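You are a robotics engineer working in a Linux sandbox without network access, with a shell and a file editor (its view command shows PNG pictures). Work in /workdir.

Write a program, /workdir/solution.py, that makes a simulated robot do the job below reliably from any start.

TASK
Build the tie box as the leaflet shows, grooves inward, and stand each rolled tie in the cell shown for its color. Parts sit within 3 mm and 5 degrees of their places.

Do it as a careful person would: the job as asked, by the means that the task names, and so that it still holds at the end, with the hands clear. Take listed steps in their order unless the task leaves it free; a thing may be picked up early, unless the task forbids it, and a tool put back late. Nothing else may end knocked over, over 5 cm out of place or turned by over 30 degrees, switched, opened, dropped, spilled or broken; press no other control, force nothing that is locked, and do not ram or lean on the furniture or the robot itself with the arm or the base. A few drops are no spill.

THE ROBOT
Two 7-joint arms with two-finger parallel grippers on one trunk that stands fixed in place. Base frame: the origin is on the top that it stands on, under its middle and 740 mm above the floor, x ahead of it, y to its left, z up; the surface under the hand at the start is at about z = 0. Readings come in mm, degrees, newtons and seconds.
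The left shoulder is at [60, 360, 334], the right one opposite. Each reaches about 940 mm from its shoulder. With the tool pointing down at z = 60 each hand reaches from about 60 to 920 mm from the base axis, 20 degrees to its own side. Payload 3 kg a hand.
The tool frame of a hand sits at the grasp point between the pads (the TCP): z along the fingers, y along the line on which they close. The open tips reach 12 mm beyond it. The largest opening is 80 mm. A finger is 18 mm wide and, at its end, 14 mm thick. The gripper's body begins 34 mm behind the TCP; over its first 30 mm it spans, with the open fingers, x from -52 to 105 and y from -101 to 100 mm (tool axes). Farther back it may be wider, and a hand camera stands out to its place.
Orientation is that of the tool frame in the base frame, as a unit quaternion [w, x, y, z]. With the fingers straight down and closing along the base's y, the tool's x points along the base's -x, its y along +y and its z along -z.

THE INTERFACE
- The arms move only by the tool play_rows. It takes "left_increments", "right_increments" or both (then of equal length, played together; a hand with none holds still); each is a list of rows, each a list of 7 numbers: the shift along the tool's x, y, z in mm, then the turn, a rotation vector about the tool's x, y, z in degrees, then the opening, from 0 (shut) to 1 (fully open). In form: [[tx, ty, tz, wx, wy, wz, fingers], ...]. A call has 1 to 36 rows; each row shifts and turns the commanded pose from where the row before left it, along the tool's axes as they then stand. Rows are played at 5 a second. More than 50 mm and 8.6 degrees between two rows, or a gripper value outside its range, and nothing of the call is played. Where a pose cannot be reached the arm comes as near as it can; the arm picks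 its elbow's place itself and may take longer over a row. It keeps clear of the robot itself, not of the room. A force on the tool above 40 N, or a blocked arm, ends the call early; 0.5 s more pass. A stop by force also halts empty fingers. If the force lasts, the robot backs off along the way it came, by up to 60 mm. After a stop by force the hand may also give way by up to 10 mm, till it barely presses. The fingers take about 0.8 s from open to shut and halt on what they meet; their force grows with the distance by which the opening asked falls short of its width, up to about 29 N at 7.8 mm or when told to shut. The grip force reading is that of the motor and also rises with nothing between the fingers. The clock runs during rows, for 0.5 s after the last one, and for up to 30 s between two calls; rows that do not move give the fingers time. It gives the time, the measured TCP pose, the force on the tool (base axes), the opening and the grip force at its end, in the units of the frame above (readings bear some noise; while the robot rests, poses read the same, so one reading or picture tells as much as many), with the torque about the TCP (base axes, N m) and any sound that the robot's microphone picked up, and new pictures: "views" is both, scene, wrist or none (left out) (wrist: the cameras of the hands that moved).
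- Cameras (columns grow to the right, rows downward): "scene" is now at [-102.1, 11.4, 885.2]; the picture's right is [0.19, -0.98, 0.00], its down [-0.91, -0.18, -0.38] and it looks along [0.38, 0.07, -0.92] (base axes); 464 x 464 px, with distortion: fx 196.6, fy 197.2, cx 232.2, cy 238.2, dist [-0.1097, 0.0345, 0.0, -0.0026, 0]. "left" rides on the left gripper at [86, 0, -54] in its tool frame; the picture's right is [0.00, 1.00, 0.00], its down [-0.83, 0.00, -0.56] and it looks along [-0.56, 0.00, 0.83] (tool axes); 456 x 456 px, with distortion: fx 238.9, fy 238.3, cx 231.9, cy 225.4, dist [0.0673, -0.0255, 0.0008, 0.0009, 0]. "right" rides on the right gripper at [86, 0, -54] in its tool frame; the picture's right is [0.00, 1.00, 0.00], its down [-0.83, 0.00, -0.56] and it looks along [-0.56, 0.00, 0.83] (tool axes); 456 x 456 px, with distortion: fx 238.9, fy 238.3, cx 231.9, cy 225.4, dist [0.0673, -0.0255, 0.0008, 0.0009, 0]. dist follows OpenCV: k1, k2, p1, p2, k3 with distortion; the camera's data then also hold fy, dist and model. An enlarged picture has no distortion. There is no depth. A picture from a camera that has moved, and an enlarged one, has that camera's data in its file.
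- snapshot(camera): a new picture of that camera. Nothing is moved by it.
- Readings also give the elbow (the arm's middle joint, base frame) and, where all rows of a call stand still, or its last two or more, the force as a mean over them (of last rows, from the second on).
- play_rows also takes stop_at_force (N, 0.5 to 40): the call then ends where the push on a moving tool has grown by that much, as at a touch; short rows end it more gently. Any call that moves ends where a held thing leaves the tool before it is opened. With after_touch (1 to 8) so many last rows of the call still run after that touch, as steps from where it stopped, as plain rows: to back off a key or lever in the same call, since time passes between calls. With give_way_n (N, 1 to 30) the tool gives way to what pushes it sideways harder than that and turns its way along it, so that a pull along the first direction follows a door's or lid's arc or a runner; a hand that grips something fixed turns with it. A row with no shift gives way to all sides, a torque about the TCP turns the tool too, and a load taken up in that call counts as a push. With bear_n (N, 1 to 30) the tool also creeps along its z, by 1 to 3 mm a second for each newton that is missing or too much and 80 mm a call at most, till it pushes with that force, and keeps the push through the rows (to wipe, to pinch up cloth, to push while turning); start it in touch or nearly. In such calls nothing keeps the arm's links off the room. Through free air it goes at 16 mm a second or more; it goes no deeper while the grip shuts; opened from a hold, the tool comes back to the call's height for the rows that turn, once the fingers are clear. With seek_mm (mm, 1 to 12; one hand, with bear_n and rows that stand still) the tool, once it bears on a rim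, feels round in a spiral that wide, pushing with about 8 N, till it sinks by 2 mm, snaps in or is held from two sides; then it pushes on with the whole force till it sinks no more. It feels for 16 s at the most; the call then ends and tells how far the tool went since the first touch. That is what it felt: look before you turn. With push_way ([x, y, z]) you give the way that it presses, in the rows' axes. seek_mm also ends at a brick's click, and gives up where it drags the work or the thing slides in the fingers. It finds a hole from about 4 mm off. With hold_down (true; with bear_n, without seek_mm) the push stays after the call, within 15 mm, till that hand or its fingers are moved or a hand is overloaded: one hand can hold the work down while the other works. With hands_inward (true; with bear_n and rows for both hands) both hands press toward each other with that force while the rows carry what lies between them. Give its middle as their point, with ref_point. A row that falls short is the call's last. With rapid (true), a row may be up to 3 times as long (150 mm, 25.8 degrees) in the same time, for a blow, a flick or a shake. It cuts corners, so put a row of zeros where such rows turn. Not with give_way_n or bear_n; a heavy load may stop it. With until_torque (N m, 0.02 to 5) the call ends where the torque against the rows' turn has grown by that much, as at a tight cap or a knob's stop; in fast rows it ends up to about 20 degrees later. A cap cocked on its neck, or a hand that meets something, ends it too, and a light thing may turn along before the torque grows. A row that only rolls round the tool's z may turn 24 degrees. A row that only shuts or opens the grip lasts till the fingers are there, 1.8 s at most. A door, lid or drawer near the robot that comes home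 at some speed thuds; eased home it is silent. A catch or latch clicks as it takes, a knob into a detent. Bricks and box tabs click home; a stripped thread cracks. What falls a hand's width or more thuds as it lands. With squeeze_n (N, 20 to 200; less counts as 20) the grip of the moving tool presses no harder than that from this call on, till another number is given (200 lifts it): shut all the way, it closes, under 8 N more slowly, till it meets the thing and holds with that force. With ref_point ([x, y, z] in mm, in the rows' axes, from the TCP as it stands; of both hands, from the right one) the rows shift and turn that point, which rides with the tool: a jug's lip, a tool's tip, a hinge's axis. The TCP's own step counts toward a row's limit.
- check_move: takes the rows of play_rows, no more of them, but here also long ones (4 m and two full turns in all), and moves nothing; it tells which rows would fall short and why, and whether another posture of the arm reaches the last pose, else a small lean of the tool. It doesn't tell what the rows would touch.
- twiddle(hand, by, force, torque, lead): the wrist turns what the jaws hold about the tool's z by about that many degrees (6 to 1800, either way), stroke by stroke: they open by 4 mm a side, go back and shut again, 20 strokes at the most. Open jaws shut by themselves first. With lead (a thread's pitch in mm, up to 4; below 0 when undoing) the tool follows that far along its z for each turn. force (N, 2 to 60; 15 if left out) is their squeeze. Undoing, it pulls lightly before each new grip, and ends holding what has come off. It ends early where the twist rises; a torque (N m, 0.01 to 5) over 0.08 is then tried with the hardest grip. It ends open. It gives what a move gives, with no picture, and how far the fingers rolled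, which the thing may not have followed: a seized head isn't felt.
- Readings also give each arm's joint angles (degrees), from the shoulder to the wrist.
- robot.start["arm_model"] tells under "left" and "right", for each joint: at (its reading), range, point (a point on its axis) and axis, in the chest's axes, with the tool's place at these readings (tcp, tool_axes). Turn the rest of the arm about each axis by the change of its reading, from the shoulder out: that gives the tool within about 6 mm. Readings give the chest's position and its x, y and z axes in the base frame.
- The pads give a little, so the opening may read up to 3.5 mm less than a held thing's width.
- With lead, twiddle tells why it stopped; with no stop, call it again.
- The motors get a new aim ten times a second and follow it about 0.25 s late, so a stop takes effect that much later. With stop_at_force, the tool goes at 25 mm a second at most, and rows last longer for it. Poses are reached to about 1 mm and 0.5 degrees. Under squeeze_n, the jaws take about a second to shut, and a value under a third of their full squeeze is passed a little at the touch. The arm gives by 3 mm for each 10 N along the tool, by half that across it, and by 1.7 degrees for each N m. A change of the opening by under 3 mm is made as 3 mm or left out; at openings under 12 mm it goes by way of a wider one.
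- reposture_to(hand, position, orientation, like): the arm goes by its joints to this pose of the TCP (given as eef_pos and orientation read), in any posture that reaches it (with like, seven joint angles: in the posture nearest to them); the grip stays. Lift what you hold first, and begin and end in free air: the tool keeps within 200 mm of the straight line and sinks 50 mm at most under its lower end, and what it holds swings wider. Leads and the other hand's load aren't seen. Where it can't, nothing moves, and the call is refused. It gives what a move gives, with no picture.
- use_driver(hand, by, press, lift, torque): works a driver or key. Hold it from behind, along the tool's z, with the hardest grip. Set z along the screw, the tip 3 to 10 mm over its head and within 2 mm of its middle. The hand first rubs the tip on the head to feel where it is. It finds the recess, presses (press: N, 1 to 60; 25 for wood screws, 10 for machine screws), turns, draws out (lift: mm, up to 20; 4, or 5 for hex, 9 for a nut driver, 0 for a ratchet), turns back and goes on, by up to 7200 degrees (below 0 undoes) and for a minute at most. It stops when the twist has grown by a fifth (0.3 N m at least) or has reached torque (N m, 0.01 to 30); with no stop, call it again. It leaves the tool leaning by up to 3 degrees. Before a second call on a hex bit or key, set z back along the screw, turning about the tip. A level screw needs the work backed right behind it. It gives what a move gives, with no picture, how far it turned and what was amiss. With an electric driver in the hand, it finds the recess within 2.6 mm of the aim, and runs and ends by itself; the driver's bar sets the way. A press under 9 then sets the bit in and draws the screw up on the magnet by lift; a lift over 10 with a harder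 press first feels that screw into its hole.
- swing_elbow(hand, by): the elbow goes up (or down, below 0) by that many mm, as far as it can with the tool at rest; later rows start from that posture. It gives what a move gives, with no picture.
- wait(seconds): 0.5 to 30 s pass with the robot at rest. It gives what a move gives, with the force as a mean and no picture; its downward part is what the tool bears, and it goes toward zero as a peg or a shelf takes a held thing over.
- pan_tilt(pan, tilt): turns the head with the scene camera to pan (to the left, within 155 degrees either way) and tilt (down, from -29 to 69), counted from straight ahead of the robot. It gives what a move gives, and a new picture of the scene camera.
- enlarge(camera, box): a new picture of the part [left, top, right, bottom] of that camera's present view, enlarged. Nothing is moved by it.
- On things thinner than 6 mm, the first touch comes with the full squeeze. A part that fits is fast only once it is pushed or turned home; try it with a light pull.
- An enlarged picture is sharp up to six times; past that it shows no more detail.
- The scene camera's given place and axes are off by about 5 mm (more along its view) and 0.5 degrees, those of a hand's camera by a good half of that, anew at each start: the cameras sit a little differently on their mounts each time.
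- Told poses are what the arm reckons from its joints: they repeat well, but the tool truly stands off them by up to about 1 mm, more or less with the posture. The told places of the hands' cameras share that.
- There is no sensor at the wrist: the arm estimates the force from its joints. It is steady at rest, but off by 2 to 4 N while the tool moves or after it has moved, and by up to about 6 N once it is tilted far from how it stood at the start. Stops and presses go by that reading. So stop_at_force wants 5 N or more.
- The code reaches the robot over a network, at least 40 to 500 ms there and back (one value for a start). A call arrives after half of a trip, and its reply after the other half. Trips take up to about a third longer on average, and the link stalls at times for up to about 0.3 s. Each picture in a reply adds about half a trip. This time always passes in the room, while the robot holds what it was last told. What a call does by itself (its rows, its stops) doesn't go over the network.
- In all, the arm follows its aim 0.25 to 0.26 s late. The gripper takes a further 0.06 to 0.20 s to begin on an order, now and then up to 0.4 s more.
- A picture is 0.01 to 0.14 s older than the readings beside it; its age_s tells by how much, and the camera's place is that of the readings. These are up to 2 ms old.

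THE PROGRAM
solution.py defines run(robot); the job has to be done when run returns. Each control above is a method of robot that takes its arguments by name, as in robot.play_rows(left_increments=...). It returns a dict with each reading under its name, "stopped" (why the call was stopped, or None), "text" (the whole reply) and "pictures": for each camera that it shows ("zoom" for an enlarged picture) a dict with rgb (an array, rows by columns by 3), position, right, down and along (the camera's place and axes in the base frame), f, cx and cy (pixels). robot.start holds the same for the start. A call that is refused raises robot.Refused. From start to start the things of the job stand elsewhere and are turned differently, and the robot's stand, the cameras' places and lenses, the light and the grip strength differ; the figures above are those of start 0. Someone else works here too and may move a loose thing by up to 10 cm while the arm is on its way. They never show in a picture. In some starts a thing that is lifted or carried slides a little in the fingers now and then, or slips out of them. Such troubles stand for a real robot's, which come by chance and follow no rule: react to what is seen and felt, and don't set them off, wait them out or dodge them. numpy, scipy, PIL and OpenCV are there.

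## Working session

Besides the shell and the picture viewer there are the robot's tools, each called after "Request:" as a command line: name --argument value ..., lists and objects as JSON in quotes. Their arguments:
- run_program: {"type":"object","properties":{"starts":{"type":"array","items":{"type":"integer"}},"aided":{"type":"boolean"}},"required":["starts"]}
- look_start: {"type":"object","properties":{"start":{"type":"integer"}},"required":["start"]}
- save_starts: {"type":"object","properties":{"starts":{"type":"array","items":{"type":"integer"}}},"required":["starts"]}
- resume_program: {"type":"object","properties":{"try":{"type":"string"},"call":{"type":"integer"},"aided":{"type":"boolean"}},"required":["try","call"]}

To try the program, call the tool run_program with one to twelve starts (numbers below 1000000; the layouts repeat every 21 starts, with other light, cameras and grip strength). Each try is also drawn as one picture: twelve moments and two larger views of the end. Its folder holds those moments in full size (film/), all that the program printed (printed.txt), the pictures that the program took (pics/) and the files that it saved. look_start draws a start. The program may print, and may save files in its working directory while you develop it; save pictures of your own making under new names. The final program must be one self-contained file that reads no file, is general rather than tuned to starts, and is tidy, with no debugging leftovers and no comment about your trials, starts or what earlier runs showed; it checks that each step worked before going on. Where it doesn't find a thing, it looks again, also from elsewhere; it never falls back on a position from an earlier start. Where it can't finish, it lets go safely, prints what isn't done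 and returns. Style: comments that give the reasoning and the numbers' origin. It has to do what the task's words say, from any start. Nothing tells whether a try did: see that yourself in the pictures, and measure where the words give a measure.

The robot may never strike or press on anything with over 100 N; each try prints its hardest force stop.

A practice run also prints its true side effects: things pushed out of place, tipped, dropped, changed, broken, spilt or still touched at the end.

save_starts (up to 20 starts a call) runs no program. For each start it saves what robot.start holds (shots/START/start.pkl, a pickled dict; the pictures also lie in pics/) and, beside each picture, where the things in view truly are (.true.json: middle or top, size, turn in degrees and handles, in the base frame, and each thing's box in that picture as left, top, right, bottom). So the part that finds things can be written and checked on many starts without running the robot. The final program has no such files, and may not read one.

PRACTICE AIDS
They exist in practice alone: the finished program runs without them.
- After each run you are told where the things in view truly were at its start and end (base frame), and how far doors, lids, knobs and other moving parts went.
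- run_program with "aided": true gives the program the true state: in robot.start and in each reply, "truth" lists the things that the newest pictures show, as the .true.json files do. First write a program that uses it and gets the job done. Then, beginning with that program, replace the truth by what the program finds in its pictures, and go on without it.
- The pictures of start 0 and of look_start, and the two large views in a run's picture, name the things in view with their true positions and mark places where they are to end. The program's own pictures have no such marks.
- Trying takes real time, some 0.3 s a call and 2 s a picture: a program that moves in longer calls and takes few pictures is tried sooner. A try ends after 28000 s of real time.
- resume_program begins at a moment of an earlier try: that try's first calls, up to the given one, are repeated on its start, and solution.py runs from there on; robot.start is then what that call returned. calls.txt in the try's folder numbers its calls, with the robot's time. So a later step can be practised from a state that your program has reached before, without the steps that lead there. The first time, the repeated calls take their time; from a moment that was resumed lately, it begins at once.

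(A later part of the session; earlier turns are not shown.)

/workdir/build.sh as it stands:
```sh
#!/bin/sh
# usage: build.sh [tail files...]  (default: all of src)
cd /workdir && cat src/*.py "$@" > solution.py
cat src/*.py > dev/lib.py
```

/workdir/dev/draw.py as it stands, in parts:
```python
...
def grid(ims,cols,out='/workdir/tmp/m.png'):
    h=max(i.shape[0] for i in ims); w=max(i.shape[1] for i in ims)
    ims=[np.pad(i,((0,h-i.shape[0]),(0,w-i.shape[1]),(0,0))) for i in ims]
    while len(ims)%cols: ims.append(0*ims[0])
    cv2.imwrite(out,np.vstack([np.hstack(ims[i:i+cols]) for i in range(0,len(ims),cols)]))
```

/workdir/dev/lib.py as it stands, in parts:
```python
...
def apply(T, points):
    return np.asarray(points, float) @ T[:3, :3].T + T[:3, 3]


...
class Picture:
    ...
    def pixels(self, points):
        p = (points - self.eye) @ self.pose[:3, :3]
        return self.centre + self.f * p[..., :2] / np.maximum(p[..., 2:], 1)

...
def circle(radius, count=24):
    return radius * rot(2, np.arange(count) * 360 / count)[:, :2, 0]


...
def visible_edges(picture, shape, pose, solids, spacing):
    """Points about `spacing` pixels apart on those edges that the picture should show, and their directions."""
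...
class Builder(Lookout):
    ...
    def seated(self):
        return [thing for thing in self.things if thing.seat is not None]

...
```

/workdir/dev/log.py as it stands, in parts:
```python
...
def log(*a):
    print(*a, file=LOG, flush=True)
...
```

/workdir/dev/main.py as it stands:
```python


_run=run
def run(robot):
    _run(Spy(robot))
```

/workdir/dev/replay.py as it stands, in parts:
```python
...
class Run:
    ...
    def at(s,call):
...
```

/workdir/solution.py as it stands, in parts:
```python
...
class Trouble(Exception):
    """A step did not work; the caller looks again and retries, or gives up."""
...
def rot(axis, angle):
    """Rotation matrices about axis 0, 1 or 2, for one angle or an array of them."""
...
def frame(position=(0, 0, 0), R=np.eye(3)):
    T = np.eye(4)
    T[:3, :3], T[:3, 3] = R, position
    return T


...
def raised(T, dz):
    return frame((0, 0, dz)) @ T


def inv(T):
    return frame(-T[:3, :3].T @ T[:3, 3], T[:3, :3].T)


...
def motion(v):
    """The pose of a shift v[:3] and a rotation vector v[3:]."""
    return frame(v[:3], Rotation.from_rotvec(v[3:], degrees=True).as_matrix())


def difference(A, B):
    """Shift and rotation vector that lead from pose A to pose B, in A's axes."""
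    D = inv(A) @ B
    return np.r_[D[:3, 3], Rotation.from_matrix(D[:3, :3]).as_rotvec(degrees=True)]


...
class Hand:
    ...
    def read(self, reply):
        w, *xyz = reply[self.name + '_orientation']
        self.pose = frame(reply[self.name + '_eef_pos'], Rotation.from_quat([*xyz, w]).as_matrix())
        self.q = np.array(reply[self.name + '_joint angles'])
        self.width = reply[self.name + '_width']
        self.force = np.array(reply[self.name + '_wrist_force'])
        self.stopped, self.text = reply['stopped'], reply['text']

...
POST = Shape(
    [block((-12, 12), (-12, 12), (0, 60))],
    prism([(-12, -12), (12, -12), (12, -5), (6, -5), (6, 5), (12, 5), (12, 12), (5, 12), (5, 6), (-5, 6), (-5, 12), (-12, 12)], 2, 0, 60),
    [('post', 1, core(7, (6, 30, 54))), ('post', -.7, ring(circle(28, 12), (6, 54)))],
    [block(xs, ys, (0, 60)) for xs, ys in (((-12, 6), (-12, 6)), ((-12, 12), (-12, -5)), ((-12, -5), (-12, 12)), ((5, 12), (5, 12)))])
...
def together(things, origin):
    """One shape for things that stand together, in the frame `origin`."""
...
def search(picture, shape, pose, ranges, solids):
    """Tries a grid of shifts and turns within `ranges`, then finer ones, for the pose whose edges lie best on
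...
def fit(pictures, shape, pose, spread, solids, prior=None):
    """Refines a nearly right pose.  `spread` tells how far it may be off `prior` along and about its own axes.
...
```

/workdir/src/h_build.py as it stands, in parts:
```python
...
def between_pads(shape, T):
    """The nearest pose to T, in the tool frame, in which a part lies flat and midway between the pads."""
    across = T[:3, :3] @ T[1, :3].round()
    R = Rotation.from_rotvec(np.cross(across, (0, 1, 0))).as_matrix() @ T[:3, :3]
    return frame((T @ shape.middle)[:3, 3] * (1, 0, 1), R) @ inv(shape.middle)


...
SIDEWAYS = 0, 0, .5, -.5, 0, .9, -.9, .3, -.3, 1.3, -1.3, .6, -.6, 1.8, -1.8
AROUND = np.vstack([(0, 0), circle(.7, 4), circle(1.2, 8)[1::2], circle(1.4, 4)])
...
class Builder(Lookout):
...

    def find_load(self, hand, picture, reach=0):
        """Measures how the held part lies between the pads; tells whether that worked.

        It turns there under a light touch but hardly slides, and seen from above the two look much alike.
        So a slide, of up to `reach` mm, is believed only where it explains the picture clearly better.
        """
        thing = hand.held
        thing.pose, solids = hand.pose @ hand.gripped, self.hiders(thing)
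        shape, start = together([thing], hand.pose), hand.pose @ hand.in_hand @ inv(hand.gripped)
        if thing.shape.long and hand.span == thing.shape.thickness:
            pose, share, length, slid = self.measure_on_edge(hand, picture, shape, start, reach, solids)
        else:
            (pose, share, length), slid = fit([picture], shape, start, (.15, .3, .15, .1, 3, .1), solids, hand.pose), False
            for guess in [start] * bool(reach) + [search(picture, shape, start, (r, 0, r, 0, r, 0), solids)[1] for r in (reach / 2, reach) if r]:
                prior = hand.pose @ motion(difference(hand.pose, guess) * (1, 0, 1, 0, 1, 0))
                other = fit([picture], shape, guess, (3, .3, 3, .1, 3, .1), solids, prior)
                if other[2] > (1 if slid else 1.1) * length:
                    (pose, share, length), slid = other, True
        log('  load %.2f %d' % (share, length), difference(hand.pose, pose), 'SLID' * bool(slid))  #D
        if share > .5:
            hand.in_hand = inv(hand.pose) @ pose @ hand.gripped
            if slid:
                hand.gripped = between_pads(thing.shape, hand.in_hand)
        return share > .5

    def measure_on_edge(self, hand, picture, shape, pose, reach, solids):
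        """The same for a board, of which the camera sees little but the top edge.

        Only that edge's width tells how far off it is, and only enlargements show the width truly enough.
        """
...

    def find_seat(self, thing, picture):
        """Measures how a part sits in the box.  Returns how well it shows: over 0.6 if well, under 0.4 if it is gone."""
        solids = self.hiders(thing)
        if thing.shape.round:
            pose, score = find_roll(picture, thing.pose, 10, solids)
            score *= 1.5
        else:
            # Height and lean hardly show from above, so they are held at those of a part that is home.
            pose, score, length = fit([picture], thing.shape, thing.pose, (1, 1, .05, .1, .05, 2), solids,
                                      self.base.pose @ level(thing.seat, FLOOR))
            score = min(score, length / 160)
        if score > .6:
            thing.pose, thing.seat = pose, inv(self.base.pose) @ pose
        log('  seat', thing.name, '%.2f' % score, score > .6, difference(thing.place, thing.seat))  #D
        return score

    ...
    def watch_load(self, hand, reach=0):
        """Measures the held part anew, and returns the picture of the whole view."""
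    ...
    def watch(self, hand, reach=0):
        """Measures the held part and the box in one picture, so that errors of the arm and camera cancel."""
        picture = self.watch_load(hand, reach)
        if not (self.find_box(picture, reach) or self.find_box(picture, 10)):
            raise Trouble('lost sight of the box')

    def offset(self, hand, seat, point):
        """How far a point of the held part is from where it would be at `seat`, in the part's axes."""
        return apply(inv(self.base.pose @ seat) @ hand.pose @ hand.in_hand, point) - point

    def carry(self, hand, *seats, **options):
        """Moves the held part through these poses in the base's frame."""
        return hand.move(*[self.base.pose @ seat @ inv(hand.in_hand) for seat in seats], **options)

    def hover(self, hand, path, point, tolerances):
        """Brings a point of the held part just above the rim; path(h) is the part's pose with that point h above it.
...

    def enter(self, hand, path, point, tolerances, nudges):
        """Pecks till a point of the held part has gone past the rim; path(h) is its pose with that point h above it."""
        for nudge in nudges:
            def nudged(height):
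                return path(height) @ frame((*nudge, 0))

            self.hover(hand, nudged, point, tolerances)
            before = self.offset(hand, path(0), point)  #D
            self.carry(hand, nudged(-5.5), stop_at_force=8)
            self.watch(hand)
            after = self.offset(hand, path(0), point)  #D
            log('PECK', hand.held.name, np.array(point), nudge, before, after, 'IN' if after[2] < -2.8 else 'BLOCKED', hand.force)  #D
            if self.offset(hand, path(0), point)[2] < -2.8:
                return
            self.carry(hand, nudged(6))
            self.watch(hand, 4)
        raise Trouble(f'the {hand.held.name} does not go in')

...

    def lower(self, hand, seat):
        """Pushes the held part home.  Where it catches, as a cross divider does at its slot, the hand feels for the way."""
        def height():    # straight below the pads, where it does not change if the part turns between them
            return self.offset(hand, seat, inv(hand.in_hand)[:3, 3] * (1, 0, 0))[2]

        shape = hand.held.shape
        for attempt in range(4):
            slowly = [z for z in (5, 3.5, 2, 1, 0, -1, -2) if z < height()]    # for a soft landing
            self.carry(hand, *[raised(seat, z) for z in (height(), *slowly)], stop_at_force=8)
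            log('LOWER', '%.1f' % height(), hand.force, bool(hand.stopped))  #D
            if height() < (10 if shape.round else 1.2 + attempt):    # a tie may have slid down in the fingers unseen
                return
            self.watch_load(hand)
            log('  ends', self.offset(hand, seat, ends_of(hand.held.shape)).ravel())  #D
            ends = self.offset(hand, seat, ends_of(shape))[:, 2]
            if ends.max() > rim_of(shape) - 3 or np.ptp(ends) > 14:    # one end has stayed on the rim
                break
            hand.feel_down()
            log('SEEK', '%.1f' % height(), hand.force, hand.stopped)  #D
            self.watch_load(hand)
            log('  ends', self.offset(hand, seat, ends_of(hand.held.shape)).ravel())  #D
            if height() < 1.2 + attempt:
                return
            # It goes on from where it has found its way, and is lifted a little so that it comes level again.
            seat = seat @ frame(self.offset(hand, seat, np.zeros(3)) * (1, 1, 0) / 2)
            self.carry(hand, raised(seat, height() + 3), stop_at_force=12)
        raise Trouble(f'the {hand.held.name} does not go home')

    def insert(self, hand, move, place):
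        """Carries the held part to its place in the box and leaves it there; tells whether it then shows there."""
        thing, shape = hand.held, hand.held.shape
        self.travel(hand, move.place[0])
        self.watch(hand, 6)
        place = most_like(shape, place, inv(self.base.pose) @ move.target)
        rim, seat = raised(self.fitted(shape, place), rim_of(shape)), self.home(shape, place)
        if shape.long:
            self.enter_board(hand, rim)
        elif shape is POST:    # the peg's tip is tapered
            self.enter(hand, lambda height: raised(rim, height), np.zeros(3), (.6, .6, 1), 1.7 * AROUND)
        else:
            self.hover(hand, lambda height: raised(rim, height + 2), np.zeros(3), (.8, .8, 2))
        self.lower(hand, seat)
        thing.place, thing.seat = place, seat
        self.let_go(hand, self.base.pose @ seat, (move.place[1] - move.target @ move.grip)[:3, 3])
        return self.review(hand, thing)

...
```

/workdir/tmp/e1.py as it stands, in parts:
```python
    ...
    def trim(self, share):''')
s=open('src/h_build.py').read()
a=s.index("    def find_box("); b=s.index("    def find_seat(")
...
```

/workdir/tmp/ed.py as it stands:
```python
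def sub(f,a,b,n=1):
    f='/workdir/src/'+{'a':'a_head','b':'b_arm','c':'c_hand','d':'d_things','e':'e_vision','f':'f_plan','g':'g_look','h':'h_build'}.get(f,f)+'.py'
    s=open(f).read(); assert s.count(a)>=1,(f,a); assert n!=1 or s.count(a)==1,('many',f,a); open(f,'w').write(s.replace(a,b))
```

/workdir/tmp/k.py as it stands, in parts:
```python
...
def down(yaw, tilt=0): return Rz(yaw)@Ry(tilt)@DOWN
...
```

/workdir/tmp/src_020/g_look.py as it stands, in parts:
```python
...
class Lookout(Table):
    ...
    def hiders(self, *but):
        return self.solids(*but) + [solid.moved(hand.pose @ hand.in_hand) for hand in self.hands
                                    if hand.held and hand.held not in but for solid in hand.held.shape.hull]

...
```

```bash
cd /workdir && cat tmp/ed.py && rm -rf tmp/src_024 && cp -r src tmp/src_024 && python - <<'E'
import sys; sys.path.insert(0,'tmp')
from ed import sub
s=open('src/h_build.py').read()
a=s.index('    def find_load'); b=s.index('    def find_seat')
s=s[:a]+'''    def find_load(self, hand, picture, reach=0):
        """Measures how the held part lies between the pads; tells whether that worked.

        It turns there under a light touch but hardly slides, and seen from above the two look much alike.
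        So a slide, of up to `reach` mm, is believed only where it explains the picture clearly better.
        Of a board on edge little but the top shows, which tells its slope no better than to 3 degrees.
        """
        thing = hand.held
        thing.pose, solids = hand.pose @ hand.gripped, self.hiders(thing)
        shape, start = together([thing], hand.pose), hand.pose @ hand.in_hand @ inv(hand.gripped)
        if thing.shape.long and hand.span == thing.shape.thickness:
            pose, share, length = fit([picture], thing.shape, thing.pose, (.3, .3, 0, .1, 0, .1), solids)
            pose, better = pose @ inv(hand.gripped), 1.3
        else:
            (pose, share, length), better = fit([picture], shape, start, (.15, .3, .15, .1, 3, .1), solids, hand.pose), 1.1
        slid = False
        for guess in [start] * bool(reach) + [search(picture, shape, start, (r, 0, r, 0, r, 0), solids)[1] for r in (reach / 2, reach) if r]:
            prior = hand.pose @ motion(difference(hand.pose, guess) * (1, 0, 1, 0, 1, 0))
            other = fit([picture], shape, guess, (3, .3, 3, .1, 3, .1), solids, prior)
            if other[2] > (1 if slid else better) * length:
                (pose, share, length), slid = other, True
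        log('  load %.2f %d' % (share, length), difference(hand.pose, pose), 'SLID' * slid)  #D
        if share > .5:
            hand.in_hand = inv(hand.pose) @ pose @ hand.gripped
            if slid:
                hand.gripped = between_pads(thing.shape, hand.in_hand)
        return share > .5

'''+s[b:]
a=s.index('    def enter(self'); b=s.index('    def lower(self')
s=s[:a]+'''    def enter_post(self, hand, rim):
        """Pecks till the post has gone over the tip of its peg, which is tapered."""
        for nudge in 1.7 * AROUND:
            above = rim @ frame((*nudge, 0))
            self.hover(hand, lambda height: raised(above, height), np.zeros(3), (.6, .6, 1))
            self.carry(hand, raised(above, -5.5), stop_at_force=8)
            self.watch(hand)
            log('PECK', hand.held.name, nudge, self.offset(hand, rim, np.zeros(3)), hand.force)  #D
            if self.offset(hand, rim, np.zeros(3))[2] < -2.8:
                return
            self.carry(hand, raised(above, 6))
            self.watch(hand, 4)
        raise Trouble('the post does not go on its peg')

    def press(self, hand, path, heights):
        """Lowers the held board step by step.  Returns which end (1 or -1) meets something, or 0 if none does.

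        The force at an end is lost in the noise, but not its torque: that grows by 0.15 N m for each mm that the arm
        gives, while it takes about 0.6 N m to turn the board between the pads.
        """
        self.carry(hand, path(heights[0]))
        force, torque = hand.force, hand.torque
        seen = []  #D
        for height in heights[1:]:
            self.carry(hand, path(height))
            twist = (hand.torque - torque) @ (hand.pose @ hand.in_hand)[:3, 1]
            seen.append((twist, (hand.force - force)[2]))  #D
            if abs(twist) > .25 or (hand.force - force)[2] > 10:
                log('  press', heights[0], *np.array(seen).T, 'MET')  #D
                return -np.sign(twist)
        log('  press', heights[0], *np.array(seen).T)  #D
        return 0

    def enter_end(self, hand, rim, path, end, tolerances):
        """Pecks till one end of the held board has gone past the rim; path(h) is its pose with that end h above it."""
        for side in SIDEWAYS:
            def nudged(height):
                return path(height) @ frame((0, side, 0))

            met = self.press(hand, nudged, (9, 7, 5, 3))
            if not met:
                self.hover(hand, nudged, end, tolerances)
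                before = self.offset(hand, rim, end)  #D
                met = self.press(hand, nudged, (2.5, 0, -1.5, -3, -4.5, -6))
                log('PECK', hand.held.name, end[0], side, before, self.offset(hand, rim, end), 'BLOCKED' if met else 'IN')  #D
            if not met:
                return
            # The end that has met the rim tells its true height, in case the board has shifted between the pads.
            touching = met * np.abs(end)
            error = self.offset(hand, rim, touching)[2]
            self.carry(hand, nudged(9))
            if abs(error) > 2:
                log('  TILTED', touching, error)  #D
                turn = frame(-touching, rot(1, np.degrees(error / 2 / touching[0]))) @ frame(touching)
                hand.gripped, hand.in_hand = hand.gripped @ turn, hand.in_hand @ turn
            self.watch(hand, 4)
        raise Trouble(f'the {hand.held.name} does not go in')

    def enter_board(self, hand, rim):
        """Sets a board into its grooves one end at a time, since each has only 0.5 mm of play to either side.

        The far end, which the camera cannot see, goes in first and short of its groove's bottom.  It is then pushed
        against that bottom, whose post or wall yields a little, and that leaves the near end room to swing down.
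        """
        half = hand.held.shape.half
        way = -np.sign(hand.in_hand[0, 0])
        far = way * np.array([half[0], 0, 0])

        def sloping(along, far_height, near_height):
            slope = way * np.degrees(np.arcsin((near_height - far_height) / 2 / half[0]))
            return rim @ frame(far + (way * along, 0, far_height), rot(1, slope)) @ frame(-far)

        self.enter_end(hand, rim, lambda height: sloping(-half[1] / 2.8, height, height + 11), far, (.7, .25, 1))
        self.enter_end(hand, rim, lambda height: sloping(.8, -6, height), -far, (.5, .25, 1))
        self.press(hand, lambda height: raised(rim, height), (-6, -8, -10, -12, -14))  #D

'''+s[b:]
open('src/h_build.py','w').write(s)
sub('h','''        elif shape is POST:    # the peg's tip is tapered
            self.enter(hand, lambda height: raised(rim, height), np.zeros(3), (.6, .6, 1), 1.7 * AROUND)''','''        elif shape is POST:
            self.enter_post(hand, rim)''')
sub('h','''                return
            self.watch_load(hand)
''','''                return
            self.watch_load(hand, 8)
''')
sub('h','''hand.stopped)  #D
            self.watch_load(hand)
''','''hand.stopped)  #D
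            self.watch_load(hand, 8)
''')
sub('c','''        self.force = np.array(reply[self.name + '_wrist_force'])
''','''        self.force, self.torque = np.array(reply[self.name + '_wrist_force']), np.array(reply[self.name + '_torque'])
''')
E
./build.sh dev/log.py dev/main.py && python -m pyflakes solution.py 2>/dev/null | head; grep -n "watch_load\|find_load\|\.watch(" src/i_job.py src/g_look.py
```

```text
def sub(f,a,b,n=1):
    f='/workdir/src/'+{'a':'a_head','b':'b_arm','c':'c_hand','d':'d_things','e':'e_vision','f':'f_plan','g':'g_look','h':'h_build'}.get(f,f)+'.py'
    s=open(f).read(); assert s.count(a)>=1,(f,a); assert n!=1 or s.count(a)==1,('many',f,a); open(f,'w').write(s.replace(a,b))
src/i_job.py:60:            self.find_load(hand, self.shoot(hand), 6) or self.find_load(hand, self.shoot(hand), 15)
src/i_job.py:96:        self.find_load(giver, self.shoot(giver), 6)
```

```bash
cd /workdir && python - <<'E'
import sys; sys.path.insert(0,'tmp')
from ed import sub
sub('h','''                turn = frame(-touching, rot(1, np.degrees(error / 2 / touching[0]))) @ frame(touching)
''','''                pivot = (0, 0, hand.held.shape.height) - touching
                turn = frame(pivot, rot(1, np.degrees(error / 2 / touching[0]))) @ frame(-pivot)
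''')
E
./build.sh dev/log.py dev/main.py
```

```text
(no output)
```

Request:
run_program --starts '[22,32,29,35]'

```text
start 22: the program ran to its end; ended at 1588 s after 926 calls; force stops 0; side effects: none; picture: runs/026_start22/film.png
truly, at the start (base frame, mm): tie box base middle [248.0, 124.0, 16.0], turned -113.0 degrees; corner post middle [271.0, -78.0, 30.0], turned -92.0 degrees; corner post middle [399.0, -108.0, 30.0], turned -172.0 degrees; corner post middle [94.0, -98.0, 30.0], turned 119.0 degrees; corner post middle [231.0, -146.0, 30.0], turned -16.0 degrees; long wall middle [276.0, 550.0, 33.0], turned -9.0 degrees; long wall middle [271.0, 515.0, 33.0], turned -9.0 degrees; long divider middle [265.0, 479.0, 31.0], turned -9.0 degrees; short wall middle [259.0, 444.0, 33.0], turned -9.0 degrees; short wall middle [254.0, 408.0, 33.0], turned -9.0 degrees; cross divider middle [248.0, 372.0, 31.0], turned -9.0 degrees; cross divider middle [242.0, 337.0, 31.0], turned -9.0 degrees; red silk tie middle [515.0, -304.0, 38.0], turned -62.0 degrees; blue silk tie middle [261.0, -331.0, 38.0], turned -110.0 degrees; yellow silk tie middle [415.0, -275.0, 38.0], turned 18.0 degrees; green silk tie middle [444.0, -43.0, 38.0], turned -171.0 degrees
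truly, at the end (base frame, mm): tie box base middle [283.0, 146.0, 16.0], turned -114.0 degrees; corner post middle [260.0, 275.0, 48.0], turned -114.0 degrees; corner post middle [173.0, 75.0, 48.0], turned -23.0 degrees; corner post middle [36.0, -137.0, 12.0], turned -76.0 degrees; cross divider middle [248.0, 372.0, 31.0], turned -9.0 degrees; cross divider middle [242.0, 337.0, 31.0], turned -9.0 degrees; red silk tie middle [515.0, -304.0, 38.0], turned -62.0 degrees; blue silk tie middle [261.0, -331.0, 38.0], turned -110.0 degrees; yellow silk tie middle [415.0, -275.0, 38.0], turned 18.0 degrees; green silk tie middle [444.0, -43.0, 38.0], turned -171.0 degrees; purple silk tie middle [303.0, -224.0, 38.0], turned 21.0 degrees; white silk tie middle [39.0, -234.0, 38.0], turned -49.0 degrees; lid middle [640.0, -500.0, 190.0], turned -90.0 degrees; furniture polish can middle [640.0, -500.0, 98.0], turned -90.0 degrees
the right arm was stopped: stopped (right hand): the held thing left the tool; the commanded pose is now the measured one; looking again
the left arm was stopped: stopped (left hand): the held thing left the tool; the commanded pose is now the measured one; looking again
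no free way for the arm; looking again
no free way for the arm; looking again
no free way for the arm; looking again
no free way for the arm; looking again
no free way for the arm; looking again
Giving up: a step keeps failing.  Not done: 1 x corner post, 2 x long wall, 2 x short wall, 1 x long divider, 2 x cross divider, 1 x green tie, 1 x purple tie, 1 x white tie, 1 x red tie, 1 x blue tie, 1 x yellow tie.
The arms stay where they are: no free way for the arm.

start 32: the program ran to its end; ended at 1347 s after 1030 calls; force stops 0; side effects: none; picture: runs/026_start32/film.png
truly, at the start (base frame, mm): tie box base middle [296.0, 228.0, 16.0], turned -7.0 degrees; corner post middle [443.0, 0.0, 30.0], turned 79.0 degrees; corner post middle [126.0, 102.0, 30.0], turned -77.0 degrees; corner post middle [188.0, 34.0, 30.0], turned -146.0 degrees; long wall middle [312.0, 594.0, 33.0], turned -2.0 degrees; long wall middle [311.0, 558.0, 33.0], turned -2.0 degrees; long divider middle [310.0, 522.0, 31.0], turned -2.0 degrees; short wall middle [309.0, 486.0, 33.0], turned -2.0 degrees; short wall middle [308.0, 450.0, 33.0], turned -2.0 degrees; cross divider middle [306.0, 414.0, 31.0], turned -2.0 degrees; cross divider middle [305.0, 378.0, 31.0], turned -2.0 degrees; red silk tie middle [348.0, 32.0, 38.0], turned 157.0 degrees; blue silk tie middle [101.0, -191.0, 38.0], turned -11.0 degrees; yellow silk tie middle [277.0, -178.0, 38.0], turned -12.0 degrees; green silk tie middle [232.0, -308.0, 38.0], turned -43.0 degrees; purple silk tie middle [212.0, -42.0, 38.0], turned 98.0 degrees
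truly, at the end (base frame, mm): tie box base middle [323.0, 203.0, 16.0], turned -7.0 degrees; corner post middle [224.0, 289.0, 48.0], turned -95.0 degrees; corner post middle [440.0, 263.0, 48.0], turned 173.0 degrees; corner post middle [207.0, 144.0, 48.0], turned -7.0 degrees; corner post middle [422.0, 118.0, 48.0], turned 83.0 degrees; long wall middle [332.0, 276.0, 43.0], turned 173.0 degrees; long wall middle [315.0, 131.0, 43.0], turned -7.0 degrees; long divider middle [324.0, 204.0, 41.0], turned -7.0 degrees; short wall middle [431.0, 191.0, 43.0], turned 83.0 degrees; short wall middle [215.0, 216.0, 43.0], turned -97.0 degrees; cross divider middle [288.0, 208.0, 41.0], turned 83.0 degrees; cross divider middle [360.0, 200.0, 41.0], turned -97.0 degrees; red silk tie middle [247.0, 176.0, 56.0], turned -150.0 degrees; blue silk tie middle [320.0, 168.0, 56.0], turned -123.0 degrees; yellow silk tie middle [390.0, 159.0, 56.0], turned -31.0 degrees; green silk tie middle [257.0, 248.0, 56.0], turned -125.0 degrees
the right arm was stopped: stopped (right hand): the held thing left the tool; the commanded pose is now the measured one; looking again
the cross divider does not go home; looking again
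the left arm was stopped: stopped in row 4 (left hand): the held thing left the tool; the commanded pose is now the measured one; looking again
the left arm was stopped: stopped (left hand): the held thing left the tool; the commanded pose is now the measured one; looking again
The box is built and each tie stands in its cell.

start 29: the program ran to its end; ended at 2342 s after 1598 calls; force stops 0; side effects: none; picture: runs/026_start29/film.png
truly, at the start (base frame, mm): tie box base middle [269.0, 156.0, 16.0], turned 175.0 degrees; corner post middle [433.0, -232.0, 30.0], turned -118.0 degrees; corner post middle [297.0, -1.0, 30.0], turned 159.0 degrees; corner post middle [119.0, 22.0, 30.0], turned 17.0 degrees; corner post middle [288.0, -392.0, 30.0], turned 43.0 degrees; long wall middle [424.0, 529.0, 33.0], turned -20.0 degrees; long wall middle [412.0, 495.0, 33.0], turned -20.0 degrees; long divider middle [400.0, 461.0, 31.0], turned -20.0 degrees; short wall middle [387.0, 427.0, 33.0], turned -20.0 degrees; short wall middle [375.0, 393.0, 33.0], turned -20.0 degrees; cross divider middle [363.0, 359.0, 31.0], turned -20.0 degrees; cross divider middle [351.0, 325.0, 31.0], turned -20.0 degrees; red silk tie middle [198.0, 6.0, 38.0], turned -172.0 degrees; blue silk tie middle [280.0, -144.0, 38.0], turned -106.0 degrees; yellow silk tie middle [498.0, -324.0, 38.0], turned 97.0 degrees; green silk tie middle [48.0, -224.0, 38.0], turned 170.0 degrees
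truly, at the end (base frame, mm): tie box base middle [286.0, 140.0, 16.0], turned 174.0 degrees; corner post middle [387.0, 56.0, 48.0], turned 84.0 degrees; corner post middle [402.0, 201.0, 48.0], turned 173.0 degrees; corner post middle [186.0, 224.0, 48.0], turned -95.0 degrees; corner post middle [170.0, 79.0, 48.0], turned -7.0 degrees; long wall middle [294.0, 213.0, 43.0], turned 174.0 degrees; long wall middle [278.0, 67.0, 43.0], turned -6.0 degrees; long divider middle [286.0, 141.0, 41.0], turned 174.0 degrees; short wall middle [178.0, 152.0, 43.0], turned -96.0 degrees; short wall middle [395.0, 129.0, 43.0], turned 84.0 degrees; cross divider middle [321.0, 138.0, 41.0], turned -96.0 degrees; cross divider middle [251.0, 144.0, 41.0], turned -96.0 degrees; red silk tie middle [362.0, 169.0, 56.0], turned -13.0 degrees; blue silk tie middle [290.0, 177.0, 56.0], turned 143.0 degrees; yellow silk tie middle [220.0, 182.0, 56.0], turned -119.0 degrees; green silk tie middle [353.0, 97.0, 56.0], turned -136.0 degrees
the short wall does not go home; looking again
the long divider does not go home; looking again
the cross divider does not go home; looking again
the left arm cannot go there; looking again
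the left arm cannot go there; looking again
The box is built and each tie stands in its cell.

start 35: the program ran to its end; ended at 1823 s after 1340 calls; force stops 1, the hardest at 40 N; side effects: none; picture: runs/026_start35/film.png
truly, at the start (base frame, mm): tie box base middle [287.0, 195.0, 16.0], turned -76.0 degrees; corner post middle [93.0, 26.0, 30.0], turned 114.0 degrees; corner post middle [393.0, -112.0, 30.0], turned 72.0 degrees; corner post middle [70.0, -205.0, 30.0], turned -127.0 degrees; corner post middle [337.0, -275.0, 30.0], turned -3.0 degrees; long wall middle [279.0, 626.0, 33.0], turned -3.0 degrees; long wall middle [278.0, 590.0, 33.0], turned -3.0 degrees; long divider middle [276.0, 554.0, 31.0], turned -3.0 degrees; short wall middle [274.0, 518.0, 33.0], turned -3.0 degrees; short wall middle [272.0, 482.0, 33.0], turned -3.0 degrees; cross divider middle [270.0, 446.0, 31.0], turned -3.0 degrees; cross divider middle [268.0, 410.0, 31.0], turned -3.0 degrees; red silk tie middle [60.0, 120.0, 38.0], turned 87.0 degrees; blue silk tie middle [-27.0, -113.0, 38.0], turned 131.0 degrees; yellow silk tie middle [243.0, -15.0, 38.0], turned 85.0 degrees; green silk tie middle [106.0, -107.0, 38.0], turned 78.0 degrees
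truly, at the end (base frame, mm): tie box base middle [304.0, 170.0, 16.0], turned -75.0 degrees; corner post middle [261.0, 46.0, 48.0], turned 16.0 degrees; corner post middle [205.0, 256.0, 48.0], turned -77.0 degrees; corner post middle [347.0, 294.0, 48.0], turned -165.0 degrees; corner post middle [403.0, 83.0, 48.0], turned 105.0 degrees; long wall middle [374.0, 188.0, 43.0], turned 105.0 degrees; long wall middle [232.0, 151.0, 43.0], turned -75.0 degrees; long divider middle [303.0, 169.0, 41.0], turned -75.0 degrees; short wall middle [276.0, 275.0, 43.0], turned -165.0 degrees; short wall middle [331.0, 64.0, 43.0], turned 15.0 degrees; cross divider middle [312.0, 135.0, 41.0], turned -165.0 degrees; cross divider middle [294.0, 203.0, 41.0], turned 15.0 degrees; red silk tie middle [250.0, 229.0, 56.0], turned 12.0 degrees; blue silk tie middle [268.0, 159.0, 56.0], turned 57.0 degrees; yellow silk tie middle [287.0, 93.0, 56.0], turned 85.0 degrees; green silk tie middle [319.0, 246.0, 56.0], turned 93.0 degrees
the long divider does not go home; looking again
the cross divider does not go home; looking again
lost sight of the cross divider; looking again
the left arm was stopped: stopped in row 3 (left hand): the held thing left the tool; the commanded pose is now the measured one; looking again
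the left arm cannot go there: it found no way there; nothing moved; looking again
no free way for the arm; looking again
The box is built and each tie stands in its cell.
```

```bash
cd /workdir && for s in 29 35 32; do echo "## $s"; grep -E "===== (long|short|cross|set|adj)|PECK (long|short|cross)|MET|press -6|TILTED|LOWER|SEEK|  ends|SLID|Trouble:" runs/026_start$s/log.txt | grep -v "^  File" | awk '/===== /{p=1} p' | cut -c1-150 | sed 's/<run_path>.//; s/  */ /g' > tmp/o$s.txt; wc -l tmp/o$s.txt; done; head -130 tmp/o29.txt
```

```text
## 29
180 tmp/o29.txt
## 35
133 tmp/o35.txt
## 32
88 tmp/o32.txt
===== long wall left 38 lean 0 [16. 0. 41.] [ 0. 73.]
PECK long wall -102.0 0 [1.49 0.16 2.48] [ 1.24 -0.04 -5.7 ] IN
PECK long wall 102.0 0 [-0.55 -0.09 2.27] [-0.85 0.3 -5.91] IN
 press -6 [-0.01 0.04 -0.01 -0. ] [0.1 0.7 1.5 0.7]
LOWER 0.8 [-2.7 0. 1.7] True
===== long wall left 57 lean -10 [-30. 0. 42.04] [ 0. -73.]
PECK long wall 102.0 0 [-0.95 -0.19 2.08] [-1.98 -0.17 -5.52] IN
 press 2.5 [ 0.01 -0.12 -0.19 -0. -0.27] [0.3 0.8 1.4 1.1 0.8] MET
PECK long wall -102.0 0 [1.3 0.04 2.41] [ 0.71 0.18 -5.8 ] BLOCKED
 TILTED [102. 0. 0.] -6.189281394949993
PECK long wall -102.0 0 [ 0.7 -0.02 2.91] [ 0.75 0.34 -5.83] IN
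 press -6 [ 0.04 -0.05 -0.07 -0.06] [-0.1 0.5 0.2 1. ]
LOWER 1.9 [-1.4 -1.6 0.7] True
 ends [-0.75 -0.22 1.53 -0.75 -0.44 2.34]
SEEK 1.3 [-3.4 -4.5 4.4] None
 ends [ 0.5 2.2 1.67 0.36 -5.28 0.53]
LOWER 1.2 [-0.7 -2.4 1.3] True
===== short wall left 42 lean 10 [19.5 0. 42.04] [-108.5 0. ]
 press 9 [0.02 0.23 0.34] [0.9 1.1 0.4] MET
 TILTED [-66.5 -0. -0. ] 14.0997553351107
 load 0.94 628 [ 1.58 -0.07 -4.72 -0. 5.88 0.02] SLID
PECK short wall 66.5 0 [-1.68 0.2 2.6 ] [-1.26 0.07 -5.7 ] IN
PECK short wall -66.5 0 [1.43 0.08 2.62] [ 1.25 -0.25 -5.33] IN
 press -6 [-0.05 -0. 0.01 0.07] [-0.4 0.6 1.1 0.8]
LOWER -0.0 [-3.1 -2.4 6.9] False
===== short wall left 68 lean 30 [-22.5 0. 44. ] [108.5 0. ]
PECK short wall 66.5 0 [-1.66 0.05 2.92] [-1.61 0.04 -6.08] IN
 press 9 [-0.13 -0.27] [0.7 0.5] MET
 TILTED [66.5 0. 0. ] -6.2195982135921755
 press 2.5 [-0.12 -0.06 -0.09 -0.24 -0.27] [0.4 0.3 1.2 1.5 0.4] MET
PECK short wall -66.5 0 [1.17 0.23 2.31] [ 1.02 0.05 -5.51] BLOCKED
 TILTED [66.5 0. 0. ] -5.4016148837486
 press 2.5 [0.1 0.19 0.27] [2.8 4.7 7.1] MET
PECK short wall -66.5 0.5 [1.05 0.37 3.15] [ 1.28 1.23 -0.85] BLOCKED
 press 2.5 [-0.06 0.17 0.28] [0.3 4.8 6.3] MET
PECK short wall -66.5 -0.5 [ 0.73 -0.49 2.54] [ 1.01 -0.68 -1.19] BLOCKED
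 press 2.5 [-0.15 -0.14 0.02 0.23 0.3 ] [1.6 1.4 5.3 7.6 8.3] MET
PECK short wall -66.5 0 [1.35 0.17 2.79] [ 1.89 0.07 -3.57] BLOCKED
 TILTED [-66.5 -0. -0. ] -3.5731532787266618
 press 2.5 [0. 0.2 0.3] [0.8 4.2 4.8] MET
PECK short wall -66.5 0.9 [1.17 0.88 2.78] [ 1.33 0.89 -0.8 ] BLOCKED
PECK short wall -66.5 -0.9 [ 1.31 -1.11 1.99] [ 1.51 -0.68 -3.23] IN
 press -6 [0.15 0.01 0.11 0.1 ] [ 0.4 -1.8 -2. -2.7]
LOWER 45.6 [-1.1 -2.4 0.7] True
 load 0.70 268 [ 4.42 0.03 -0.36 -0.01 10.06 0.02] SLID
 ends [ -8.81 0.04 56.85 -10.93 0.3 33.18]
Trouble: the short wall does not go home
===== set down short wall left [580. 540.] 29.999999999999996 tilt 0
 load 0.89 368 [-3.5 -0.01 4.7 0.01 14.65 -0.02] SLID
===== short wall left 57 lean 30 [-22.5 0. 44. ] [108.5 0. ]
 press 2.5 [0.13 0.25] [ 0.2 -0.2] MET
PECK short wall 66.5 0 [-1.57 -0.24 2.84] [-1.79 -0.1 -1.14] BLOCKED
 TILTED [-66.5 -0. -0. ] 10.028051028906258
 load 1.00 312 [ 3.64 -0.07 -5.52 0.01 3.38 -0.01] SLID
PECK short wall 66.5 0 [-1.7 -0.13 2.31] [-1.79 -0.37 -6.36] IN
 press 2.5 [0.27] [-0.4] MET
PECK short wall -66.5 0 [ 0.86 -0.12 2.77] [-0.18 -0.17 -0.48] BLOCKED
PECK short wall -66.5 0 [ 1.18 -0.23 2.32] [ 0.79 -0.53 -6.06] IN
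 press -6 [ 0. -0.13 -0.26] [-0.1 0.3 1.2] MET
LOWER 0.2 [-0.1 -1.7 2.8] True
===== long divider left 35 lean 20 [-20.5 0. 39.05] [0. 0.]
PECK long divider 106.5 0 [-1.46 -0.23 1.64] [-1.16 0.15 -7. ] IN
 press 2.5 [0.31] [2.2] MET
PECK long divider -106.5 0 [ 1.45 -0.2 2.16] [1.1 0.03 1.16] BLOCKED
 press 2.5 [0.21 0.23 0.22 0.34] [3.3 3.1 3.6 2.7] MET
PECK long divider -106.5 0 [ 0.71 -0.21 3.13] [ 0.85 -0.09 -2.49] BLOCKED
 TILTED [-106.5 -0. -0. ] -2.493720319228017
 press 2.5 [-0.14 0.07 0.4 ] [0.2 2.9 3.1] MET
PECK long divider -106.5 0.5 [0.87 0.41 2.58] [ 0.72 0.3 -1.18] BLOCKED
 press 2.5 [-0.03 0.02 0.26] [0. 0.3 2.8] MET
PECK long divider -106.5 -0.5 [ 0.74 -0.64 2.36] [ 0.54 -0.11 -1.55] BLOCKED
 press 2.5 [-0.03 0.03 0.29] [0.2 1. 2.7] MET
PECK long divider -106.5 0 [0.7 0.02 1.96] [ 1.47 0.05 -2. ] BLOCKED
 TILTED [-106.5 -0. -0. ] -2.003573452957914
 press 2.5 [0.03 0.2 0.46] [-0.4 1.1 2.1] MET
PECK long divider -106.5 0.9 [1.1 1.01 2.43] [ 0.83 0.98 -0.74] BLOCKED
 press 2.5 [0.03 0.11 0.27] [-0.1 -0.2 1.8] MET
PECK long divider -106.5 -0.9 [ 0.66 -0.86 2.78] [ 0.58 -0.65 -1.12] BLOCKED
 press 2.5 [0.2 0.15 0.37] [-1.6 -1.4 1.5] MET
PECK long divider -106.5 0.3 [0.94 0.16 2.93] [ 1.23 0.21 -1.71] BLOCKED
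 press 9 [-0.12 -0.27] [0.5 0.7] MET
 TILTED [106.5 0. 0. ] -5.855772074854726
 press 2.5 [-0.09 0.06 0.21 0.5 ] [0.6 0.3 3. 4.9] MET
PECK long divider -106.5 1.3 [0.94 1.16 2.51] [ 0.75 1.48 -2.64] BLOCKED
 TILTED [-106.5 -0. -0. ] -2.6436713689539917
 press 2.5 [-0.06 0.21 0.21 0.3 ] [0. 2.8 2.7 3.8] MET
PECK long divider -106.5 -1.3 [ 1.29 -1.36 3.22] [-0.08 -1.55 -2.48] BLOCKED
 TILTED [-106.5 -0. -0. ] -2.4768231195574977
 press 2.5 [0.14 0.28] [0.7 2.1] MET
PECK long divider -106.5 0.6 [1.4 0.5 2.27] [ 1.45 0.67 -1.04] BLOCKED
 press 2.5 [0.09 0.31] [-0.6 0.6] MET
PECK long divider -106.5 -0.6 [ 1.39 -0.78 2.41] [ 1.27 -0.43 -0.87] BLOCKED
 press 2.5 [0.02 0.07 0.12 0.16 0.3 ] [ 0. -0.7 1.7 2.5 2.4] MET
PECK long divider -106.5 1.8 [0.91 1.89 3.3 ] [ 1.43 2.43 -4.1 ] BLOCKED
 TILTED [-106.5 -0. -0. ] -4.095429425794393
 load 0.90 656 [ 0.17 0.13 8.65 -0.02 2.54 0.07] SLID
PECK long divider -106.5 -1.8 [ 1.24 -1.94 3.42] [ 1.3 -1.83 -5.14] IN
 press -6 [0.22 0.35] [2. 3.] MET
LOWER 32.8 [-1.6 -0.4 0.5] True
 ends [ 0.11 0.37 33.17 0.11 -0.13 32.33]
SEEK 4.7 [-2.5 -0.9 2.3] stopped in row 3 (left hand): it sank and bears again, or is held from two sides; the commanded pose is now the measured one
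 ends [ 7.81 0.57 -9.29 5.15 0.96 24.26]
LOWER 5.2 [-4.9 0.5 2.2] True
 ends [-1.71 0.63 4.62 -1.72 0.91 6.14]
SEEK 5.5 [ 0.2 -0.6 4.7] None
 ends [-5.13 -0.99 5.99 -5.14 1.23 4.91]
LOWER 5.3 [-1.7 -0.1 -1.1] True
 ends [-1.05 0.52 5.84 -1.05 0.55 4.54]
SEEK 5.7 [-2. 1. -2.3] stopped in row 3 (left hand): it sank and bears again, or is held from two sides; the commanded pose is now the measured one
 ends [-0.94 -1.67 5.83 -0.94 -1.68 5.55]
LOWER 5.4 [-2.1 -1.1 -1.2] True
 ends [-0.16 0.52 5.53 -0.16 0.28 5.28]
SEEK 5.4 [2.8 2.4 4. ] None
 ends [-3.45 -0.28 5.02 -3.45 -0.13 5.75]
Trouble: the long divider does not go home
===== set down long divider left [580. 540.] 90.0 tilt 0
===== long divider left 26 lean 0 [-20.5 0. 37. ] [0. 0.]
PECK long divider 106.5 0 [-0.58 0.21 2.43] [-0.52 0.15 -6.39] IN
PECK long divider -106.5 0 [ 1.26 -0.03 2.89] [ 0.27 -0.55 -5.61] IN
 press -6 [-0.05 -0.07 -0.09 -0.03] [ 0.6 1. -0.3 0. ]
LOWER -0.1 [ 0.2 -1. 0.8] True
===== cross divider right 46 lean 0 [15. 0. 37.] [35.5 0. ]
PECK cross divider 71.0 0 [-0.39 -0.08 2.93] [-0.54 -0.31 -5.67] IN
PECK cross divider -71.0 0 [ 1.18 -0.06 2.39] [ 1.04 0.54 -5.71] IN
 press -6 [-0.03 -0.11 0.03 0.1 ] [0.5 0.9 1.4 1.3]
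LOWER 0.1 [-0.4 -1.2 8.2] False
===== cross divider left 34 lean 30 [-27. 0. 40.] [-35.5 0. ]
PECK cross divider 71.0 0 [-1.16 -0.22 2.42] [-1.4 -0.52 -5.42] IN
 press 2.5 [-0.26] [0.8] MET
PECK cross divider -71.0 0 [ 1.39 -0.52 2.3 ] [0.81 0.94 0.54] BLOCKED
```

```bash
cd /workdir && n=$(grep -n "===== long divider" runs/026_start29/log.txt | head -1 | cut -d: -f1); tail -n +$n runs/026_start29/log.txt | grep -vE " rep |rows" | head -32 | cut -c1-170
```

```text
===== long divider left 35 lean 20 [-20.5    0.    39.05] [0. 0.]
#686 pic left [0, 0, 456, 456]
rack 0.9458128078817734 [-0.12 -0.16  0.   -0.   -0.   -0.09]
#687 pic left [32, 50, 437, 455]
  locate long divider 1.00 True [399.38 459.74] [0.12 0.09 0.06]
gripped 5.1 [-0.25  0.14 -0.25  0.27 -0.07 -0.02] [-1.4 -0.1 -1.1]
#696 pic left [0, 0, 456, 456]
  load 0.92 616 [ 0.11  0.11  0.04  0.01 -0.   -0.01] 
  box 0.90 3516 [-0.59 -0.23 -0.67  0.05 -0.18  0.01] z -0.67 tilt 0.19
  press 9 [-0.04 -0.12 -0.11] [-0.4  0.2 -0.5]
  hover [0.05 0.55 1.14]
#703 pic left [0, 0, 456, 456]
  load 0.92 604 [ 0.41  0.1   0.15  0.01 -0.   -0.01] 
  box 0.91 3684 [-0.04  0.21 -0.1   0.01  0.02 -0.01] z -0.77 tilt 0.17
  press 2.5 [0.01 0.06 0.12 0.03 0.14] [-0.4  0.2 -0.3 -0.9 -1. ]
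PECK long divider 106.5 0 [-1.46 -0.23  1.64] [-1.16  0.15 -7.  ] IN
  press 9 [-0.02 -0.07 -0.01] [0.4 0.4 2.2]
  hover [ 0.33 -0.54  0.19]
  hover [ 0.6  -0.26  0.38]
  hover [ 0.35 -0.72 -0.29]
  hover [-0.56  0.51 -0.09]
#719 pic left [0, 0, 456, 456]
  load 0.87 568 [ 0.6   0.09  0.22  0.01 -0.   -0.02] 
  box 0.91 3964 [ 0.13 -0.29  0.23  0.   -0.    0.  ] z -0.54 tilt 0.17
  hover [-0.34 -0.42 -0.11]
  hover [-0.09 -0.49  0.59]
#722 pic left [0, 0, 456, 456]
  load 0.68 564 [ 0.19  0.09  0.07  0.01 -0.   -0.02] 
  box 0.90 3860 [-0.28  0.17  0.1  -0.01  0.01  0.01] z -0.43 tilt 0.16
  hover [0.07 0.38 0.45]
#724 pic left [0, 0, 456, 456]
  load 0.74 568 [-0.07  0.09 -0.03  0.01 -0.   -0.02] 
```

```bash
cd /workdir && OMP_NUM_THREADS=1 python - <<'E'
import sys; sys.path.insert(0,'dev')
from replay import *
r=Run('026_start29'); cs=[c for c in r.st if 690<c<830]; print(cs)
ims=[]
for c in (696,703,719,724,cs[8],cs[10]):
    j,h,p=r.at(c); a=cv2.resize(np.clip(p.rgb[:170,150:310,::-1]*1.3,0,255).astype(np.uint8),None,fx=3.3,fy=3.3,interpolation=cv2.INTER_CUBIC)
    T=h.pose@h.in_hand
    for shape,pose,col in [(h.held.shape,T,(255,255,0))]+[(t.shape,t.pose,(0,255,0)) for t in j.seated()]:
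        pts,_=visible_edges(p,shape,pose,[],6)
        for u,v in (p.pixels(apply(pose,pts))-(150,0)+.5)*3.3-.5: cv2.circle(a,(int(round(u)),int(round(v))),0,col,-1)
    cv2.putText(a,str(c),(2,12),0,.5,(0,255,255)); ims.append(a)
grid(ims,3)
E
```

```text
[696, 703, 719, 722, 724, 728, 737, 739, 746, 754, 757, 761, 767, 774, 780, 786, 788, 794, 800, 806, 814, 817, 819, 825]
```

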